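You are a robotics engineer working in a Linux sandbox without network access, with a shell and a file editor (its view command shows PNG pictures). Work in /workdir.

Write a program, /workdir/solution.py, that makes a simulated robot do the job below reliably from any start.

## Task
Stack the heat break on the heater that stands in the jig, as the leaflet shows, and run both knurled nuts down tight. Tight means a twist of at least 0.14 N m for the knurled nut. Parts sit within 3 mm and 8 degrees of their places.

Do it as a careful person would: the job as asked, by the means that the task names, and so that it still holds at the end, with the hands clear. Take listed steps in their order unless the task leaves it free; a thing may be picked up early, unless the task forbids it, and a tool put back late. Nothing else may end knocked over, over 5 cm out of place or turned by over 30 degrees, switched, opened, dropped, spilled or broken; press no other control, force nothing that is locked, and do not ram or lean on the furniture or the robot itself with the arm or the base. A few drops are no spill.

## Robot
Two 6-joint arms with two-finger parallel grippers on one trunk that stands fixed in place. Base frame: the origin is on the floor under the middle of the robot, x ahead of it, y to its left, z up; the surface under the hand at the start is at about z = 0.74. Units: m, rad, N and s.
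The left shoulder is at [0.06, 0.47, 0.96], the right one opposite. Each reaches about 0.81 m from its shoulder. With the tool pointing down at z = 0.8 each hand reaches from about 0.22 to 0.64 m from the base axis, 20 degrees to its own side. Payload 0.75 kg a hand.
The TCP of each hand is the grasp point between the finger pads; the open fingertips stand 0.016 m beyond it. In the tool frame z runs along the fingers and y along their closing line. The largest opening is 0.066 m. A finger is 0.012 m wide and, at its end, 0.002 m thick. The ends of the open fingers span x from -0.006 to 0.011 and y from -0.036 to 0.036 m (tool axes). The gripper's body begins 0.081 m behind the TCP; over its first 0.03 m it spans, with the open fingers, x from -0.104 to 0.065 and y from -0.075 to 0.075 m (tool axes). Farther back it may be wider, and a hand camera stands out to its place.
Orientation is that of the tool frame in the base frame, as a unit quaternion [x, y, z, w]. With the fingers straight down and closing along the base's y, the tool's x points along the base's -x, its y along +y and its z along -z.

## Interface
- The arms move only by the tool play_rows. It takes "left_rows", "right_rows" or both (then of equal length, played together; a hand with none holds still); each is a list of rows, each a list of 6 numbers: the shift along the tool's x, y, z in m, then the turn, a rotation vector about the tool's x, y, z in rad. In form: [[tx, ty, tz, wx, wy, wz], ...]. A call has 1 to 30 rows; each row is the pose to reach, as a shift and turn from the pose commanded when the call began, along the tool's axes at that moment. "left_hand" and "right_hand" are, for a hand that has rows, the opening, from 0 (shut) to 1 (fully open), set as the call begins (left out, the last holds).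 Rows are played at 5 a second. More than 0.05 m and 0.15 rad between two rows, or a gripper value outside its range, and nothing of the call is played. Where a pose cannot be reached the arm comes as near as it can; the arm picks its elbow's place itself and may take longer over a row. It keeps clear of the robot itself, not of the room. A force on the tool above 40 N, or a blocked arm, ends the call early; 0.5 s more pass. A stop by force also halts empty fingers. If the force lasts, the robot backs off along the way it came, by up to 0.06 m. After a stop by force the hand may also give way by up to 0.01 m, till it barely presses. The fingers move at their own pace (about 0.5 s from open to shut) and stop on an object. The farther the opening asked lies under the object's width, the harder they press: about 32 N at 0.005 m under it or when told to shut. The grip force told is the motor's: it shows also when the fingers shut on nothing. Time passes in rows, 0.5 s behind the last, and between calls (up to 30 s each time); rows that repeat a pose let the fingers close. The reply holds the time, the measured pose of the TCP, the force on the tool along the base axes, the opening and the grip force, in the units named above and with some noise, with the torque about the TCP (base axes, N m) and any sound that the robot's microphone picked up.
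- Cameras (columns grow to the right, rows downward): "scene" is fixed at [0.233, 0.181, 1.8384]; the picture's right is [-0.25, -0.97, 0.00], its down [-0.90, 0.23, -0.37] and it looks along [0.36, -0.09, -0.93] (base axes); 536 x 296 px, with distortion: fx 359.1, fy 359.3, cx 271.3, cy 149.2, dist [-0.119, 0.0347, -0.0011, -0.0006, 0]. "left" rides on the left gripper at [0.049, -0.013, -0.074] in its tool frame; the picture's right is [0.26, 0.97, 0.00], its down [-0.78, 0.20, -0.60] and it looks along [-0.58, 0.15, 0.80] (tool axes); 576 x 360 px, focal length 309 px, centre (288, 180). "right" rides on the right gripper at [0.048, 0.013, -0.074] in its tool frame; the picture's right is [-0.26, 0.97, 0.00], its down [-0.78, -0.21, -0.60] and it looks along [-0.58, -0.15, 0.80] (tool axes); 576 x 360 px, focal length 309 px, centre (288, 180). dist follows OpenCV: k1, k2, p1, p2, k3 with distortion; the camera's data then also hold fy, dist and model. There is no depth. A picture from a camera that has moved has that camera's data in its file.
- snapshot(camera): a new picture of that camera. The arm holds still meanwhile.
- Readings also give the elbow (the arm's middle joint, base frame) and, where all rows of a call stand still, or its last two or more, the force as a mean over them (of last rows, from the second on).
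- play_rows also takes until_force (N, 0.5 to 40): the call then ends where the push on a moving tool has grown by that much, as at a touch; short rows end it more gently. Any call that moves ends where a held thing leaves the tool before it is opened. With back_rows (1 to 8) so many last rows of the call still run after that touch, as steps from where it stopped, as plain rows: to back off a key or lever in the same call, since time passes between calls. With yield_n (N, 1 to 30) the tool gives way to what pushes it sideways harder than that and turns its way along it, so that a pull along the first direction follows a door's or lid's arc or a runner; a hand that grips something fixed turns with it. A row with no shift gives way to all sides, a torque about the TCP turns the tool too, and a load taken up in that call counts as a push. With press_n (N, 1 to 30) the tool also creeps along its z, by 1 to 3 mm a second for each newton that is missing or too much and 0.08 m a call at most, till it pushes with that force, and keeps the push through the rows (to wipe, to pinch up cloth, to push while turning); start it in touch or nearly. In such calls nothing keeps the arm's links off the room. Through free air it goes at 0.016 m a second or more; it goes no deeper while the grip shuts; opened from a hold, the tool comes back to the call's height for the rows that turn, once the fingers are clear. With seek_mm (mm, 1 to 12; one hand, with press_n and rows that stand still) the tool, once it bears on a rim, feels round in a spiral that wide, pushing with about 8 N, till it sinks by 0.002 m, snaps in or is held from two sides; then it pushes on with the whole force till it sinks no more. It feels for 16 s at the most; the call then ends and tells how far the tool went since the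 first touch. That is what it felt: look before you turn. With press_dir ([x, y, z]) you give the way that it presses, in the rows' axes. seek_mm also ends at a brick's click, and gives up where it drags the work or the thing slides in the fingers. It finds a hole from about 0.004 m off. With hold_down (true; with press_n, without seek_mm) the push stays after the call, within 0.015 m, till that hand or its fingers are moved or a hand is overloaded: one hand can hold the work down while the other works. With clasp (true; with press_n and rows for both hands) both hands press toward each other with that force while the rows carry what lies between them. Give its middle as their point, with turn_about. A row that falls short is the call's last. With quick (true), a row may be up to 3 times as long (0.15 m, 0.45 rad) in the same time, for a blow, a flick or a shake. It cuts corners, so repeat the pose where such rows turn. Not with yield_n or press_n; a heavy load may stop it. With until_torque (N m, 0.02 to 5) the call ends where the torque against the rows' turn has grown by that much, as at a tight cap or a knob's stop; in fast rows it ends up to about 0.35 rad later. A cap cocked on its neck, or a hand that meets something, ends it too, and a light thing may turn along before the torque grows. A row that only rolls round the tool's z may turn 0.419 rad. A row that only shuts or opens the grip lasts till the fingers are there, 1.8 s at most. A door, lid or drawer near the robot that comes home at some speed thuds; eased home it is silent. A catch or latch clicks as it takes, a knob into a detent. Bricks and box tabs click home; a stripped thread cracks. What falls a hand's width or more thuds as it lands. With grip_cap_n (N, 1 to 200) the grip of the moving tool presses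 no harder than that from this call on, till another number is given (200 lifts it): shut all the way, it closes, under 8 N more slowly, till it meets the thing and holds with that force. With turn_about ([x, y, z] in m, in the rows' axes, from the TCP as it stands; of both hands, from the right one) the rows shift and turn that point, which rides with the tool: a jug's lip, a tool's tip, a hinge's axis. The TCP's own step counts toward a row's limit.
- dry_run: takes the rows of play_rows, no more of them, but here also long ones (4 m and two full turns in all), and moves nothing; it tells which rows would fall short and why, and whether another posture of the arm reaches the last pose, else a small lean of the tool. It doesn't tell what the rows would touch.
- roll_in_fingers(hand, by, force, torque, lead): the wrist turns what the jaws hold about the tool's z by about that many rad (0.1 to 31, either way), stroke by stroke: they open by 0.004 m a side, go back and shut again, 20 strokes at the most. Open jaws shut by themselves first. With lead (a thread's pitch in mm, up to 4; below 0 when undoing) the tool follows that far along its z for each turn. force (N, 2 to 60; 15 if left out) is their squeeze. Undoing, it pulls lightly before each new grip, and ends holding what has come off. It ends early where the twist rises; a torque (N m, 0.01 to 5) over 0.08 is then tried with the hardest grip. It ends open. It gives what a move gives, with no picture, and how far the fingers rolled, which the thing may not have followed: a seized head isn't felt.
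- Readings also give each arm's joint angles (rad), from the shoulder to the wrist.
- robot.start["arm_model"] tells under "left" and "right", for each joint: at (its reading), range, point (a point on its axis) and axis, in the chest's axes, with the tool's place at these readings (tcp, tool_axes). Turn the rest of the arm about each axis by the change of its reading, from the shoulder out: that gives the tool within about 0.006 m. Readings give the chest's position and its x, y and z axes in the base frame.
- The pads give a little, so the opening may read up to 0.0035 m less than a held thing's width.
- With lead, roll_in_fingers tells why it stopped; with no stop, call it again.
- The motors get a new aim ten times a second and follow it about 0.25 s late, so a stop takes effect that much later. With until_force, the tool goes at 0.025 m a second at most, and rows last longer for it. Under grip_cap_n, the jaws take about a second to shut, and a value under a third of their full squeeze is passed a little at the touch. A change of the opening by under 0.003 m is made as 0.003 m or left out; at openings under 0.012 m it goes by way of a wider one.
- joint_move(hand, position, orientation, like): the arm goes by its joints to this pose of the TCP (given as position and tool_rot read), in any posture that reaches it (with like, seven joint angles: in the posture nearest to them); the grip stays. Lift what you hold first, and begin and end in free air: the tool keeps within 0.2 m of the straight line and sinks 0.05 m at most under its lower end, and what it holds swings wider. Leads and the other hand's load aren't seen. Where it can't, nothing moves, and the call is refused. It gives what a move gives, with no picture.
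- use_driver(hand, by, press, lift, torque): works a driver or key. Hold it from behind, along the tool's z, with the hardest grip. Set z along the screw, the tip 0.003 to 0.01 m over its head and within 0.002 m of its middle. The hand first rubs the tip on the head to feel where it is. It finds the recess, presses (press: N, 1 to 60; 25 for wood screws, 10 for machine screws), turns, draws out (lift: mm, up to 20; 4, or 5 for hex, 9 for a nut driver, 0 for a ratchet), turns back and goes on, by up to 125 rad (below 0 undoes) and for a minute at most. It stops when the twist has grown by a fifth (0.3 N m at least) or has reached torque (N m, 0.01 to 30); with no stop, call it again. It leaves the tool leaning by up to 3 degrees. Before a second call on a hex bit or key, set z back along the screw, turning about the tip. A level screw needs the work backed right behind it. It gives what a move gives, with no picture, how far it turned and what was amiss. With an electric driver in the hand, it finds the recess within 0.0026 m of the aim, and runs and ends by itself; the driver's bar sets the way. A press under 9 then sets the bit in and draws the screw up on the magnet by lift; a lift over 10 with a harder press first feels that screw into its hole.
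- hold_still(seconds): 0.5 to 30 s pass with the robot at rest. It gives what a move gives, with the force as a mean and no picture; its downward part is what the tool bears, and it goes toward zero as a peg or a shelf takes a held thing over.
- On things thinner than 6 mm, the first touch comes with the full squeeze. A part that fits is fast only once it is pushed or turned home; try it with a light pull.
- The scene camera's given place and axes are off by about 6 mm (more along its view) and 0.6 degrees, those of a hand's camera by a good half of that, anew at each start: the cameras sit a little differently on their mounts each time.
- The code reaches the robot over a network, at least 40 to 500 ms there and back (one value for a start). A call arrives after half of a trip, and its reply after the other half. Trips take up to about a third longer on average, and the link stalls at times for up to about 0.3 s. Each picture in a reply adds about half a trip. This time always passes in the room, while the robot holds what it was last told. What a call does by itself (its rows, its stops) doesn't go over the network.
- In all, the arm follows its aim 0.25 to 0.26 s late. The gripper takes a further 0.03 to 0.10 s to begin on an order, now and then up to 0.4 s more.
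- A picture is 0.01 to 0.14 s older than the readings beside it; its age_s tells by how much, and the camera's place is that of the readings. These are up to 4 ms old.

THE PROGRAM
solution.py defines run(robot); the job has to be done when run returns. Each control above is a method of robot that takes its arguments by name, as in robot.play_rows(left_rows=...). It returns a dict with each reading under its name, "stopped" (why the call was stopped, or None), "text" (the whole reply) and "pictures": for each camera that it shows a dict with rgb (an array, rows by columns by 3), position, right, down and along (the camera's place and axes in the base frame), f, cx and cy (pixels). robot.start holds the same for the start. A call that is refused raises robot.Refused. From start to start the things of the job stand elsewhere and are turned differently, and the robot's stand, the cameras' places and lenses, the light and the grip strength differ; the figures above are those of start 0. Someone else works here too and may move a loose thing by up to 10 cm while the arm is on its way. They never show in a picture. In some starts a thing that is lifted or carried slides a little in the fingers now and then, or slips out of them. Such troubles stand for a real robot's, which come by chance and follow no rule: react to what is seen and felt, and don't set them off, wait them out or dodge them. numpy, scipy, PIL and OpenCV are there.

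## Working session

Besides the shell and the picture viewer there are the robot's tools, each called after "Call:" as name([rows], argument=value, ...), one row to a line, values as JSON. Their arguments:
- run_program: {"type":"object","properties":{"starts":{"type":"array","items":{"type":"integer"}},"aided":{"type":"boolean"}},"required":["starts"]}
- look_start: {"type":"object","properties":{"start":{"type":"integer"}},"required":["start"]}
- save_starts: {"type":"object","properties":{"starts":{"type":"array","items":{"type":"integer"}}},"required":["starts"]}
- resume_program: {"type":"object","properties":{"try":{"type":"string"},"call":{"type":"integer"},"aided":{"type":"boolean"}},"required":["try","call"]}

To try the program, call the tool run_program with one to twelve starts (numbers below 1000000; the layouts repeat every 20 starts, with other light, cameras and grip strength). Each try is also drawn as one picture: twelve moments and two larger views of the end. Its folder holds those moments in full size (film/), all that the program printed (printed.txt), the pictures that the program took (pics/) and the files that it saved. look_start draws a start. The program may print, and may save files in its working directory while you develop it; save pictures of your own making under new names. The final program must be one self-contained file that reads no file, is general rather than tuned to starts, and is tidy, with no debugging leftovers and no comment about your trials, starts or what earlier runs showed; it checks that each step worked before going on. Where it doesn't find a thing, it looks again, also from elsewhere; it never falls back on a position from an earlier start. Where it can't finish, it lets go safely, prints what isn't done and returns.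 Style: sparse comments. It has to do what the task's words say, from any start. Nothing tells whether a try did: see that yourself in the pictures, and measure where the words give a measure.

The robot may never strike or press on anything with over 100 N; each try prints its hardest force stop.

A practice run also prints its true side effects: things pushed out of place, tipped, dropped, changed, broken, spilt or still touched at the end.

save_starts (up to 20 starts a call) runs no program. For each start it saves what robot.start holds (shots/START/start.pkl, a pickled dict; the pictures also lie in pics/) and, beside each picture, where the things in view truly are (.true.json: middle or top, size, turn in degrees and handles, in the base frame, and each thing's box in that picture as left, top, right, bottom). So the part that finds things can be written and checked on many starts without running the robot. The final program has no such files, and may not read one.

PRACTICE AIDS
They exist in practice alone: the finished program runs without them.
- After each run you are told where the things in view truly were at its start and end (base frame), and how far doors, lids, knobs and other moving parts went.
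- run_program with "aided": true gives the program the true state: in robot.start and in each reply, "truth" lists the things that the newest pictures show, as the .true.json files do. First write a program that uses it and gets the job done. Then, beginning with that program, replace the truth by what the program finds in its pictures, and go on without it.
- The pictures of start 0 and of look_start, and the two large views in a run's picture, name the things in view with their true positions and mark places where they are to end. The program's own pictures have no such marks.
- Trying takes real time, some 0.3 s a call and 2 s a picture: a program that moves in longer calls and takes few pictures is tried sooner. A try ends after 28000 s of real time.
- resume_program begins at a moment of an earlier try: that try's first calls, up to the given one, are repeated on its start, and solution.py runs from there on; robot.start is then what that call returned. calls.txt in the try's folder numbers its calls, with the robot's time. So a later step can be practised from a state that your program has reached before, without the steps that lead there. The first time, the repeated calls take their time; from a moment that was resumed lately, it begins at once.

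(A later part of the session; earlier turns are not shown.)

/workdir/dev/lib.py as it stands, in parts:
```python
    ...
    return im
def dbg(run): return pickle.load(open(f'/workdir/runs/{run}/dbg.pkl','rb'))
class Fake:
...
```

Call:
run_program(starts=[8,9,11,12,13,14,15,36,37,38,39], aided=true)

```text
start 8: the program ran to its end; ended at 1550 s after 525 calls; force stops 0; side effects: none; picture: runs/023_start8/film.png
truly, at the start (base frame, m): brown fibre ring middle [0.619, 0.122, 0.763], turned -90.0 degrees; steel backing ring middle [0.619, 0.212, 0.763], turned -90.0 degrees; black fibre ring middle [0.619, -0.138, 0.763], turned -90.0 degrees; thick black collar middle [0.619, -0.228, 0.756], turned -90.0 degrees; wide washer middle [0.529, -0.128, 0.763], turned -90.0 degrees; knurled nut middle [0.529, -0.193, 0.756], turned -90.0 degrees; knurled nut middle [0.474, -0.193, 0.756], turned -90.0 degrees; small die middle [0.439, 0.769, 0.754], turned -90.0 degrees; bolt tub middle [0.524, 0.694, 0.755], turned -90.0 degrees; medium die middle [0.524, 0.769, 0.755], turned -90.0 degrees; upright heater middle [0.554, -0.008, 0.85], turned -90.0 degrees; large die middle [0.614, 0.769, 0.756], turned -90.0 degrees; heat break kit board middle [0.544, -0.008, 0.798], turned -90.0 degrees
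truly, at the end (base frame, m): brown fibre ring middle [0.554, -0.009, 0.903], turned -90.0 degrees; steel backing ring middle [0.58, 0.047, 0.787], turned -54.0 degrees; black fibre ring middle [0.553, -0.009, 0.905], turned -90.0 degrees; thick black collar middle [0.553, -0.009, 0.912], turned -90.0 degrees; ceramic spacer middle [0.529, 0.112, 0.757], turned -90.0 degrees; ceramic spacer middle [0.529, 0.162, 0.757], turned -90.0 degrees; ceramic spacer middle [0.474, 0.112, 0.757], turned -90.0 degrees; ceramic spacer middle [0.474, 0.162, 0.757], turned -90.0 degrees; red terminal sleeve middle [0.529, 0.217, 0.762], turned -90.0 degrees; red terminal sleeve middle [0.474, 0.217, 0.762], turned -90.0 degrees; knurled nut middle [0.529, -0.193, 0.756], turned -90.0 degrees; knurled nut middle [0.474, -0.193, 0.756], turned -90.0 degrees; upright heater middle [0.554, -0.008, 0.85], turned -90.0 degrees; heat break kit board middle [0.544, -0.008, 0.798], turned -90.0 degrees; heat break kit leaflet middle [0.821, 0.243, 0.873], turned -90.0 degrees
Trying again: a steel backing ring is not found.
Trying again: a steel backing ring is not found.
Trying again: a steel backing ring is not found.
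Trying again: a steel backing ring is not found.
Trying again: a steel backing ring is not found.
FAILED a steel backing ring is not found
Trying again: the black collar has to be set down and taken anew.

start 9: the program ran to its end; ended at 1486 s after 512 calls; force stops 0; side effects: none; picture: runs/023_start9/film.png
truly, at the start (base frame, m): brown fibre ring middle [0.619, 0.122, 0.763], turned -90.0 degrees; steel backing ring middle [0.619, 0.212, 0.763], turned -90.0 degrees; black fibre ring middle [0.619, -0.138, 0.763], turned -90.0 degrees; thick black collar middle [0.619, -0.228, 0.756], turned -90.0 degrees; ceramic spacer middle [0.529, 0.112, 0.757], turned -90.0 degrees; ceramic spacer middle [0.529, 0.162, 0.757], turned -90.0 degrees; ceramic spacer middle [0.474, 0.112, 0.757], turned -90.0 degrees; ceramic spacer middle [0.474, 0.162, 0.757], turned -90.0 degrees; red terminal sleeve middle [0.529, 0.217, 0.762], turned -90.0 degrees; wide washer middle [0.529, -0.128, 0.763], turned -90.0 degrees; red terminal sleeve middle [0.474, 0.217, 0.762], turned -90.0 degrees; wide washer middle [0.474, -0.128, 0.763], turned -90.0 degrees; knurled nut middle [0.529, -0.193, 0.756], turned -90.0 degrees; knurled nut middle [0.474, -0.193, 0.756], turned -90.0 degrees; upright heater middle [0.554, -0.008, 0.85], turned -90.0 degrees; heat break kit board middle [0.544, -0.008, 0.798], turned -90.0 degrees
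truly, at the end (base frame, m): brown fibre ring middle [0.553, -0.007, 0.903], turned -90.0 degrees; steel backing ring middle [0.619, 0.212, 0.763], turned -90.0 degrees; black fibre ring middle [0.619, -0.138, 0.763], turned -90.0 degrees; thick black collar middle [0.619, -0.228, 0.756], turned -90.0 degrees; ceramic spacer middle [0.529, 0.112, 0.757], turned -90.0 degrees; ceramic spacer middle [0.529, 0.162, 0.757], turned -90.0 degrees; ceramic spacer middle [0.474, 0.112, 0.757], turned -90.0 degrees; ceramic spacer middle [0.553, -0.03, 0.911], turned -160.0 degrees; red terminal sleeve middle [0.561, -0.007, 0.914], turned -113.0 degrees; red terminal sleeve middle [0.533, 0.001, 0.86], turned 176.0 degrees; knurled nut middle [0.529, -0.193, 0.756], turned -90.0 degrees; knurled nut middle [0.474, -0.193, 0.756], turned -90.0 degrees; upright heater middle [0.554, -0.007, 0.85], turned -90.0 degrees; heat break kit board middle [0.544, -0.008, 0.798], turned -90.0 degrees; heat break kit leaflet middle [0.832, 0.23, 0.873], turned -91.0 degrees
Trying again: a red sleeve is not found.
Trying again: a red sleeve is not found.
Trying again: a red sleeve is not found.
Trying again: a red sleeve is not found.
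Trying again: a red sleeve is not found.
FAILED a red sleeve is not found
Trying again: the ceramic spacer has to be set down and taken anew.

start 11: the program ran to its end; ended at 1638 s after 581 calls; force stops 0; side effects: none; picture: runs/023_start11/film.png
truly, at the start (base frame, m): brown fibre ring middle [0.619, 0.122, 0.763], turned -90.0 degrees; steel backing ring middle [0.619, 0.212, 0.763], turned -90.0 degrees; black fibre ring middle [0.619, -0.138, 0.763], turned -90.0 degrees; thick black collar middle [0.619, -0.228, 0.756], turned -90.0 degrees; ceramic spacer middle [0.529, 0.112, 0.757], turned -90.0 degrees; ceramic spacer middle [0.529, 0.162, 0.757], turned -90.0 degrees; ceramic spacer middle [0.474, 0.112, 0.757], turned -90.0 degrees; ceramic spacer middle [0.474, 0.162, 0.757], turned -90.0 degrees; red terminal sleeve middle [0.529, 0.217, 0.762], turned -90.0 degrees; wide washer middle [0.529, -0.128, 0.763], turned -90.0 degrees; red terminal sleeve middle [0.474, 0.217, 0.762], turned -90.0 degrees; wide washer middle [0.474, -0.128, 0.763], turned -90.0 degrees; knurled nut middle [0.529, -0.193, 0.756], turned -90.0 degrees; knurled nut middle [0.474, -0.193, 0.756], turned -90.0 degrees; upright heater middle [0.554, -0.008, 0.85], turned -90.0 degrees; heat break kit board middle [0.544, -0.008, 0.798], turned -90.0 degrees
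truly, at the end (base frame, m): brown fibre ring middle [0.619, 0.122, 0.763], turned -90.0 degrees; steel backing ring middle [0.619, 0.212, 0.763], turned -90.0 degrees; black fibre ring middle [0.619, -0.138, 0.763], turned -90.0 degrees; thick black collar middle [0.619, -0.228, 0.756], turned -90.0 degrees; ceramic spacer middle [0.529, 0.112, 0.757], turned -90.0 degrees; ceramic spacer middle [0.529, 0.162, 0.757], turned -90.0 degrees; ceramic spacer middle [0.474, 0.112, 0.757], turned -90.0 degrees; ceramic spacer middle [0.474, 0.162, 0.757], turned -90.0 degrees; red terminal sleeve middle [0.474, 0.217, 0.762], turned -90.0 degrees; wide washer middle [0.555, -0.031, 0.903], turned -108.0 degrees; knurled nut middle [0.554, -0.03, 0.946], turned -99.0 degrees; knurled nut middle [0.554, 0.015, 0.946], turned -114.0 degrees; upright heater middle [0.554, -0.008, 0.85], turned -90.0 degrees; heat break kit board middle [0.544, -0.008, 0.798], turned -90.0 degrees; heat break kit leaflet middle [0.826, 0.241, 0.873], turned -91.0 degrees
Trying again: the left arm cannot reach [0.38 0.21 0.77].
Trying again: the fingers missed the washer.
Trying again: the washer is not where it was.
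Trying again: the washer is not where it was.
Trying again: the left hand does not get to its place.
FAILED the fingers missed the washer
Trying again: the knurled nut is not where it was.

start 12: the program ran to its end; ended at 1180 s after 460 calls; force stops 0; side effects: none; picture: runs/023_start12/film.png
truly, at the start (base frame, m): brown fibre ring middle [0.619, 0.122, 0.763], turned -90.0 degrees; steel backing ring middle [0.619, 0.212, 0.763], turned -90.0 degrees; black fibre ring middle [0.619, -0.138, 0.763], turned -90.0 degrees; thick black collar middle [0.619, -0.228, 0.756], turned -90.0 degrees; ceramic spacer middle [0.529, 0.112, 0.757], turned -90.0 degrees; ceramic spacer middle [0.529, 0.162, 0.757], turned -90.0 degrees; ceramic spacer middle [0.474, 0.112, 0.757], turned -90.0 degrees; ceramic spacer middle [0.474, 0.162, 0.757], turned -90.0 degrees; red terminal sleeve middle [0.529, 0.217, 0.762], turned -90.0 degrees; wide washer middle [0.529, -0.128, 0.763], turned -90.0 degrees; red terminal sleeve middle [0.474, 0.217, 0.762], turned -90.0 degrees; wide washer middle [0.474, -0.128, 0.763], turned -90.0 degrees; knurled nut middle [0.529, -0.193, 0.756], turned -90.0 degrees; knurled nut middle [0.474, -0.193, 0.756], turned -90.0 degrees; upright heater middle [0.554, -0.008, 0.85], turned -90.0 degrees; heat break kit board middle [0.544, -0.008, 0.798], turned -90.0 degrees
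truly, at the end (base frame, m): brown fibre ring middle [0.554, -0.009, 0.903], turned -90.0 degrees; steel backing ring middle [0.555, -0.009, 0.905], turned 90.0 degrees; black fibre ring middle [0.555, -0.009, 0.907], turned -90.0 degrees; thick black collar middle [0.555, -0.009, 0.914], turned -90.0 degrees; ceramic spacer middle [0.529, 0.112, 0.757], turned -90.0 degrees; ceramic spacer middle [0.529, 0.162, 0.757], turned -90.0 degrees; ceramic spacer middle [0.474, 0.112, 0.757], turned -90.0 degrees; ceramic spacer middle [0.474, 0.162, 0.757], turned -90.0 degrees; red terminal sleeve middle [0.529, 0.217, 0.762], turned -90.0 degrees; red terminal sleeve middle [0.474, 0.217, 0.762], turned -90.0 degrees; knurled nut middle [0.433, -0.159, 0.756], turned -93.0 degrees; upright heater middle [0.554, -0.008, 0.85], turned -90.0 degrees; heat break kit board middle [0.544, -0.008, 0.798], turned -90.0 degrees; heat break kit leaflet middle [0.82, 0.239, 0.873], turned -91.0 degrees
Trying again: a black fibre ring is not found.
Trying again: the black fibre ring slipped out of the fingers.
Trying again: the fingers missed the black fibre ring.

start 13: the program ran to its end; ended at 1471 s after 561 calls; force stops 0; side effects: none; picture: runs/023_start13/film.png
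truly, at the start (base frame, m): brown fibre ring middle [0.619, 0.122, 0.763], turned -90.0 degrees; steel backing ring middle [0.619, 0.212, 0.763], turned -90.0 degrees; black fibre ring middle [0.619, -0.138, 0.763], turned -90.0 degrees; thick black collar middle [0.619, -0.228, 0.756], turned -90.0 degrees; ceramic spacer middle [0.529, 0.112, 0.757], turned -90.0 degrees; ceramic spacer middle [0.529, 0.162, 0.757], turned -90.0 degrees; ceramic spacer middle [0.474, 0.112, 0.757], turned -90.0 degrees; ceramic spacer middle [0.474, 0.162, 0.757], turned -90.0 degrees; red terminal sleeve middle [0.529, 0.217, 0.762], turned -90.0 degrees; red terminal sleeve middle [0.474, 0.217, 0.762], turned -90.0 degrees; wide washer middle [0.474, -0.128, 0.763], turned -90.0 degrees; knurled nut middle [0.529, -0.193, 0.756], turned -90.0 degrees; knurled nut middle [0.474, -0.193, 0.756], turned -90.0 degrees; upright heater middle [0.554, -0.008, 0.85], turned -90.0 degrees; heat break kit board middle [0.544, -0.008, 0.798], turned -90.0 degrees
truly, at the end (base frame, m): brown fibre ring middle [0.666, 0.02, 0.751], turned 111.0 degrees; steel backing ring middle [0.619, 0.212, 0.763], turned -90.0 degrees; thick black collar middle [0.619, -0.228, 0.756], turned -90.0 degrees; ceramic spacer middle [0.529, 0.112, 0.757], turned -90.0 degrees; ceramic spacer middle [0.554, -0.031, 0.909], turned -60.0 degrees; ceramic spacer middle [0.476, 0.113, 0.771], turned -93.0 degrees; red terminal sleeve middle [0.546, -0.008, 0.914], turned 80.0 degrees; wide washer middle [0.529, -0.128, 0.763], turned -90.0 degrees; red terminal sleeve middle [0.561, -0.009, 0.914], turned 179.0 degrees; wide washer middle [0.474, -0.128, 0.763], turned -90.0 degrees; knurled nut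 middle [0.529, -0.193, 0.756], turned -90.0 degrees; knurled nut middle [0.474, -0.193, 0.756], turned -90.0 degrees; upright heater middle [0.554, -0.008, 0.85], turned -90.0 degrees; heat break kit board middle [0.544, -0.008, 0.798], turned -90.0 degrees; heat break kit leaflet middle [0.827, 0.298, 0.873], turned -88.0 degrees
Trying again: the left arm stopped: stopped in row 2 (left hand): the held thing left the tool; the commanded pose is now the measured one.
Trying again: the fingers missed the brown fibre ring.
Trying again: the brown fibre ring lies where no hand can take it.
Trying again: the brown fibre ring lies where no hand can take it.
Trying again: the brown fibre ring lies where no hand can take it.
FAILED the brown fibre ring lies where no hand can take it
Trying again: the fingers missed the ceramic spacer.

start 14: the program ran to its end; ended at 1210 s after 492 calls; force stops 0; side effects: none; picture: runs/023_start14/film.png
truly, at the start (base frame, m): brown fibre ring middle [0.619, 0.122, 0.763], turned -90.0 degrees; steel backing ring middle [0.619, 0.212, 0.763], turned -90.0 degrees; black fibre ring middle [0.619, -0.138, 0.763], turned -90.0 degrees; thick black collar middle [0.619, -0.228, 0.756], turned -90.0 degrees; ceramic spacer middle [0.474, 0.112, 0.757], turned -90.0 degrees; red terminal sleeve middle [0.529, 0.217, 0.762], turned -90.0 degrees; red terminal sleeve middle [0.474, 0.217, 0.762], turned -90.0 degrees; knurled nut middle [0.529, -0.193, 0.756], turned -90.0 degrees; knurled nut middle [0.474, -0.193, 0.756], turned -90.0 degrees; small die middle [0.439, 0.769, 0.754], turned -90.0 degrees; bolt tub middle [0.524, 0.694, 0.755], turned -90.0 degrees; medium die middle [0.524, 0.769, 0.755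], turned -90.0 degrees; upright heater middle [0.554, -0.008, 0.85], turned -90.0 degrees; large die middle [0.614, 0.769, 0.756], turned -90.0 degrees; heat break kit board middle [0.544, -0.008, 0.798], turned -90.0 degrees
truly, at the end (base frame, m): brown fibre ring middle [0.619, 0.122, 0.763], turned -90.0 degrees; steel backing ring middle [0.619, 0.212, 0.763], turned -90.0 degrees; black fibre ring middle [0.619, -0.138, 0.763], turned -90.0 degrees; thick black collar middle [0.619, -0.228, 0.756], turned -90.0 degrees; ceramic spacer middle [0.597, 0.083, 0.756], turned -17.0 degrees; red terminal sleeve middle [0.529, 0.217, 0.762], turned -90.0 degrees; wide washer middle [0.529, -0.128, 0.763], turned -90.0 degrees; red terminal sleeve middle [0.474, 0.217, 0.762], turned -90.0 degrees; wide washer middle [0.474, -0.128, 0.763], turned -90.0 degrees; knurled nut middle [0.529, -0.193, 0.756], turned -90.0 degrees; knurled nut middle [0.474, -0.193, 0.756], turned -90.0 degrees; upright heater middle [0.554, -0.008, 0.85], turned -90.0 degrees; heat break kit board middle [0.544, -0.008, 0.798], turned -90.0 degrees
Trying again: the ceramic spacer lies where no hand can take it.
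Trying again: the ceramic spacer lies where no hand can take it.
Trying again: the ceramic spacer lies where no hand can take it.
Trying again: the ceramic spacer lies where no hand can take it.
Trying again: the ceramic spacer lies where no hand can take it.
FAILED the ceramic spacer lies where no hand can take it

start 15: the program ran to its end; ended at 1648 s after 628 calls; force stops 0; side effects: none; picture: runs/023_start15/film.png
truly, at the start (base frame, m): brown fibre ring middle [0.619, 0.122, 0.763], turned -90.0 degrees; steel backing ring middle [0.619, 0.212, 0.763], turned -90.0 degrees; black fibre ring middle [0.619, -0.138, 0.763], turned -90.0 degrees; thick black collar middle [0.619, -0.228, 0.756], turned -90.0 degrees; ceramic spacer middle [0.529, 0.112, 0.757], turned -90.0 degrees; ceramic spacer middle [0.529, 0.162, 0.757], turned -90.0 degrees; ceramic spacer middle [0.474, 0.112, 0.757], turned -90.0 degrees; ceramic spacer middle [0.474, 0.162, 0.757], turned -90.0 degrees; red terminal sleeve middle [0.529, 0.217, 0.762], turned -90.0 degrees; wide washer middle [0.529, -0.128, 0.763], turned -90.0 degrees; red terminal sleeve middle [0.474, 0.217, 0.762], turned -90.0 degrees; wide washer middle [0.474, -0.128, 0.763], turned -90.0 degrees; knurled nut middle [0.529, -0.193, 0.756], turned -90.0 degrees; knurled nut middle [0.474, -0.193, 0.756], turned -90.0 degrees; upright heater middle [0.554, -0.008, 0.85], turned -90.0 degrees; heat break kit board middle [0.544, -0.008, 0.798], turned -90.0 degrees
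truly, at the end (base frame, m): steel backing ring middle [0.622, 0.218, 0.763], turned -90.0 degrees; black fibre ring middle [0.623, -0.132, 0.763], turned -90.0 degrees; thick black collar middle [0.623, -0.222, 0.756], turned -90.0 degrees; ceramic spacer middle [0.532, 0.118, 0.757], turned -90.0 degrees; ceramic spacer middle [0.532, 0.168, 0.757], turned -90.0 degrees; ceramic spacer middle [0.477, 0.118, 0.757], turned -90.0 degrees; ceramic spacer middle [0.477, 0.168, 0.757], turned -90.0 degrees; red terminal sleeve middle [0.532, 0.223, 0.762], turned -90.0 degrees; red terminal sleeve middle [0.476, 0.223, 0.762], turned -90.0 degrees; wide washer middle [0.557, -0.024, 0.903], turned -74.0 degrees; knurled nut middle [0.557, -0.024, 0.946], turned -97.0 degrees; knurled nut middle [0.558, 0.021, 0.946], turned -33.0 degrees; upright heater middle [0.558, -0.002, 0.85], turned -90.0 degrees; heat break kit board middle [0.547, -0.002, 0.798], turned -90.0 degrees; heat break kit leaflet middle [0.829, 0.249, 0.873], turned -88.0 degrees
Trying again: the washer is not where it was.
Trying again: a washer is not found.
Trying again: the washer is not where it was.
Trying again: the washer is not where it was.
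Trying again: the washer is not where it was.
FAILED the washer is not where it was
Trying again: the knurled nut has to be set down and taken anew.
Trying again: the knurled nut has to be set down and taken anew.

start 36: the program ran to its end; ended at 1495 s after 789 calls; force stops 0; side effects: none; picture: runs/023_start36/film.png
truly, at the start (base frame, m): brown fibre ring middle [0.619, 0.122, 0.763], turned -90.0 degrees; steel backing ring middle [0.619, 0.212, 0.763], turned -90.0 degrees; black fibre ring middle [0.619, -0.138, 0.763], turned -90.0 degrees; thick black collar middle [0.619, -0.228, 0.756], turned -90.0 degrees; ceramic spacer middle [0.529, 0.112, 0.757], turned -90.0 degrees; ceramic spacer middle [0.529, 0.162, 0.757], turned -90.0 degrees; ceramic spacer middle [0.474, 0.112, 0.757], turned -90.0 degrees; ceramic spacer middle [0.474, 0.162, 0.757], turned -90.0 degrees; red terminal sleeve middle [0.529, 0.217, 0.762], turned -90.0 degrees; wide washer middle [0.529, -0.128, 0.763], turned -90.0 degrees; red terminal sleeve middle [0.474, 0.217, 0.762], turned -90.0 degrees; wide washer middle [0.474, -0.128, 0.763], turned -90.0 degrees; knurled nut middle [0.529, -0.193, 0.756], turned -90.0 degrees; knurled nut middle [0.474, -0.193, 0.756], turned -90.0 degrees; upright heater middle [0.554, -0.008, 0.85], turned -90.0 degrees; heat break kit board middle [0.544, -0.008, 0.798], turned -90.0 degrees
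truly, at the end (base frame, m): brown fibre ring middle [0.554, -0.009, 0.903], turned -91.0 degrees; steel backing ring middle [0.555, -0.008, 0.919], turned -91.0 degrees; black fibre ring middle [0.554, -0.008, 0.921], turned -91.0 degrees; thick black collar middle [0.555, -0.008, 0.928], turned -91.0 degrees; ceramic spacer middle [0.555, 0.015, 0.911], turned -76.0 degrees; wide washer middle [0.554, -0.031, 0.935], turned -98.0 degrees; red terminal sleeve middle [0.562, -0.009, 0.914], turned -110.0 degrees; wide washer middle [0.555, 0.014, 0.935], turned -114.0 degrees; knurled nut middle [0.554, -0.031, 0.942], turned -130.0 degrees; knurled nut middle [0.555, 0.014, 0.942], turned -145.0 degrees

start 37: the program ran to its end; ended at 1586 s after 684 calls; force stops 0; side effects: none; picture: runs/023_start37/film.png
truly, at the start (base frame, m): brown fibre ring middle [0.619, 0.122, 0.763], turned -90.0 degrees; steel backing ring middle [0.619, 0.212, 0.763], turned -90.0 degrees; black fibre ring middle [0.619, -0.138, 0.763], turned -90.0 degrees; thick black collar middle [0.619, -0.228, 0.756], turned -90.0 degrees; ceramic spacer middle [0.529, 0.112, 0.757], turned -90.0 degrees; ceramic spacer middle [0.529, 0.162, 0.757], turned -90.0 degrees; ceramic spacer middle [0.474, 0.112, 0.757], turned -90.0 degrees; ceramic spacer middle [0.474, 0.162, 0.757], turned -90.0 degrees; red terminal sleeve middle [0.529, 0.217, 0.762], turned -90.0 degrees; wide washer middle [0.529, -0.128, 0.763], turned -90.0 degrees; red terminal sleeve middle [0.474, 0.217, 0.762], turned -90.0 degrees; wide washer middle [0.474, -0.128, 0.763], turned -90.0 degrees; knurled nut middle [0.529, -0.193, 0.756], turned -90.0 degrees; knurled nut middle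 [0.474, -0.193, 0.756], turned -90.0 degrees; upright heater middle [0.554, -0.008, 0.85], turned -90.0 degrees; heat break kit board middle [0.544, -0.008, 0.798], turned -90.0 degrees
truly, at the end (base frame, m): brown fibre ring middle [0.554, -0.008, 0.903], turned -91.0 degrees; steel backing ring middle [0.553, -0.009, 0.919], turned -91.0 degrees; black fibre ring middle [0.553, -0.008, 0.921], turned -91.0 degrees; thick black collar middle [0.553, -0.009, 0.928], turned -91.0 degrees; ceramic spacer middle [0.554, 0.014, 0.911], turned -64.0 degrees; ceramic spacer middle [0.553, -0.031, 0.911], turned -66.0 degrees; wide washer middle [0.554, -0.031, 0.935], turned -114.0 degrees; red terminal sleeve middle [0.561, -0.008, 0.914], turned -123.0 degrees; wide washer middle [0.554, 0.014, 0.935], turned -105.0 degrees; knurled nut middle [0.554, -0.031, 0.942], turned -143.0 degrees; knurled nut middle [0.554, 0.014, 0.942], turned -145.0 degrees

start 38: the program ran to its end; ended at 1789 s after 767 calls; force stops 0; side effects: none; picture: runs/023_start38/film.png
truly, at the start (base frame, m): brown fibre ring middle [0.619, 0.122, 0.763], turned -90.0 degrees; steel backing ring middle [0.619, 0.212, 0.763], turned -90.0 degrees; black fibre ring middle [0.619, -0.138, 0.763], turned -90.0 degrees; thick black collar middle [0.619, -0.228, 0.756], turned -90.0 degrees; ceramic spacer middle [0.529, 0.112, 0.757], turned -90.0 degrees; ceramic spacer middle [0.529, 0.162, 0.757], turned -90.0 degrees; ceramic spacer middle [0.474, 0.112, 0.757], turned -90.0 degrees; ceramic spacer middle [0.474, 0.162, 0.757], turned -90.0 degrees; red terminal sleeve middle [0.529, 0.217, 0.762], turned -90.0 degrees; wide washer middle [0.529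, -0.128, 0.763], turned -90.0 degrees; red terminal sleeve middle [0.474, 0.217, 0.762], turned -90.0 degrees; wide washer middle [0.474, -0.128, 0.763], turned -90.0 degrees; knurled nut middle [0.529, -0.193, 0.756], turned -90.0 degrees; knurled nut middle [0.474, -0.193, 0.756], turned -90.0 degrees; upright heater middle [0.554, -0.008, 0.85], turned -90.0 degrees; heat break kit board middle [0.544, -0.008, 0.798], turned -90.0 degrees
truly, at the end (base frame, m): brown fibre ring middle [0.554, -0.007, 0.903], turned -91.0 degrees; steel backing ring middle [0.554, -0.008, 0.919], turned -90.0 degrees; black fibre ring middle [0.553, -0.008, 0.921], turned -90.0 degrees; thick black collar middle [0.554, -0.008, 0.928], turned -90.0 degrees; ceramic spacer middle [0.554, 0.014, 0.911], turned -79.0 degrees; wide washer middle [0.554, -0.031, 0.935], turned -114.0 degrees; red terminal sleeve middle [0.562, -0.008, 0.914], turned -109.0 degrees; wide washer middle [0.554, 0.015, 0.935], turned -108.0 degrees; knurled nut middle [0.554, -0.031, 0.942], turned -113.0 degrees; knurled nut middle [0.555, 0.014, 0.942], turned -136.0 degrees
Trying again: the ceramic spacer is not where it was.

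start 39: the program ran to its end; ended at 1525 s after 870 calls; force stops 0; side effects: none; picture: runs/023_start39/film.png
truly, at the start (base frame, m): brown fibre ring middle [0.619, 0.122, 0.763], turned -90.0 degrees; steel backing ring middle [0.619, 0.212, 0.763], turned -90.0 degrees; black fibre ring middle [0.619, -0.138, 0.763], turned -90.0 degrees; thick black collar middle [0.619, -0.228, 0.756], turned -90.0 degrees; ceramic spacer middle [0.529, 0.112, 0.757], turned -90.0 degrees; ceramic spacer middle [0.529, 0.162, 0.757], turned -90.0 degrees; ceramic spacer middle [0.474, 0.112, 0.757], turned -90.0 degrees; ceramic spacer middle [0.474, 0.162, 0.757], turned -90.0 degrees; red terminal sleeve middle [0.529, 0.217, 0.762], turned -90.0 degrees; wide washer middle [0.529, -0.128, 0.763], turned -90.0 degrees; red terminal sleeve middle [0.474, 0.217, 0.762], turned -90.0 degrees; wide washer middle [0.474, -0.128, 0.763], turned -90.0 degrees; knurled nut middle [0.529, -0.193, 0.756], turned -90.0 degrees; knurled nut middle [0.474, -0.193, 0.756], turned -90.0 degrees; upright heater middle [0.554, -0.008, 0.85], turned -90.0 degrees; heat break kit board middle [0.544, -0.008, 0.798], turned -90.0 degrees
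truly, at the end (base frame, m): brown fibre ring middle [0.554, -0.008, 0.903], turned -91.0 degrees; steel backing ring middle [0.554, -0.009, 0.919], turned -91.0 degrees; black fibre ring middle [0.554, -0.008, 0.921], turned -91.0 degrees; thick black collar middle [0.554, -0.008, 0.928], turned -91.0 degrees; ceramic spacer middle [0.554, 0.014, 0.911], turned -80.0 degrees; ceramic spacer middle [0.532, -0.008, 0.911], turned -71.0 degrees; ceramic spacer middle [0.554, -0.031, 0.911], turned -69.0 degrees; wide washer middle [0.554, -0.03, 0.935], turned -139.0 degrees; red terminal sleeve middle [0.562, -0.009, 0.914], turned -103.0 degrees; wide washer middle [0.554, 0.014, 0.935], turned -143.0 degrees; knurled nut middle [0.554, -0.031, 0.942], turned -139.0 degrees; knurled nut middle [0.554, 0.014, 0.942], turned -142.0 degrees
```

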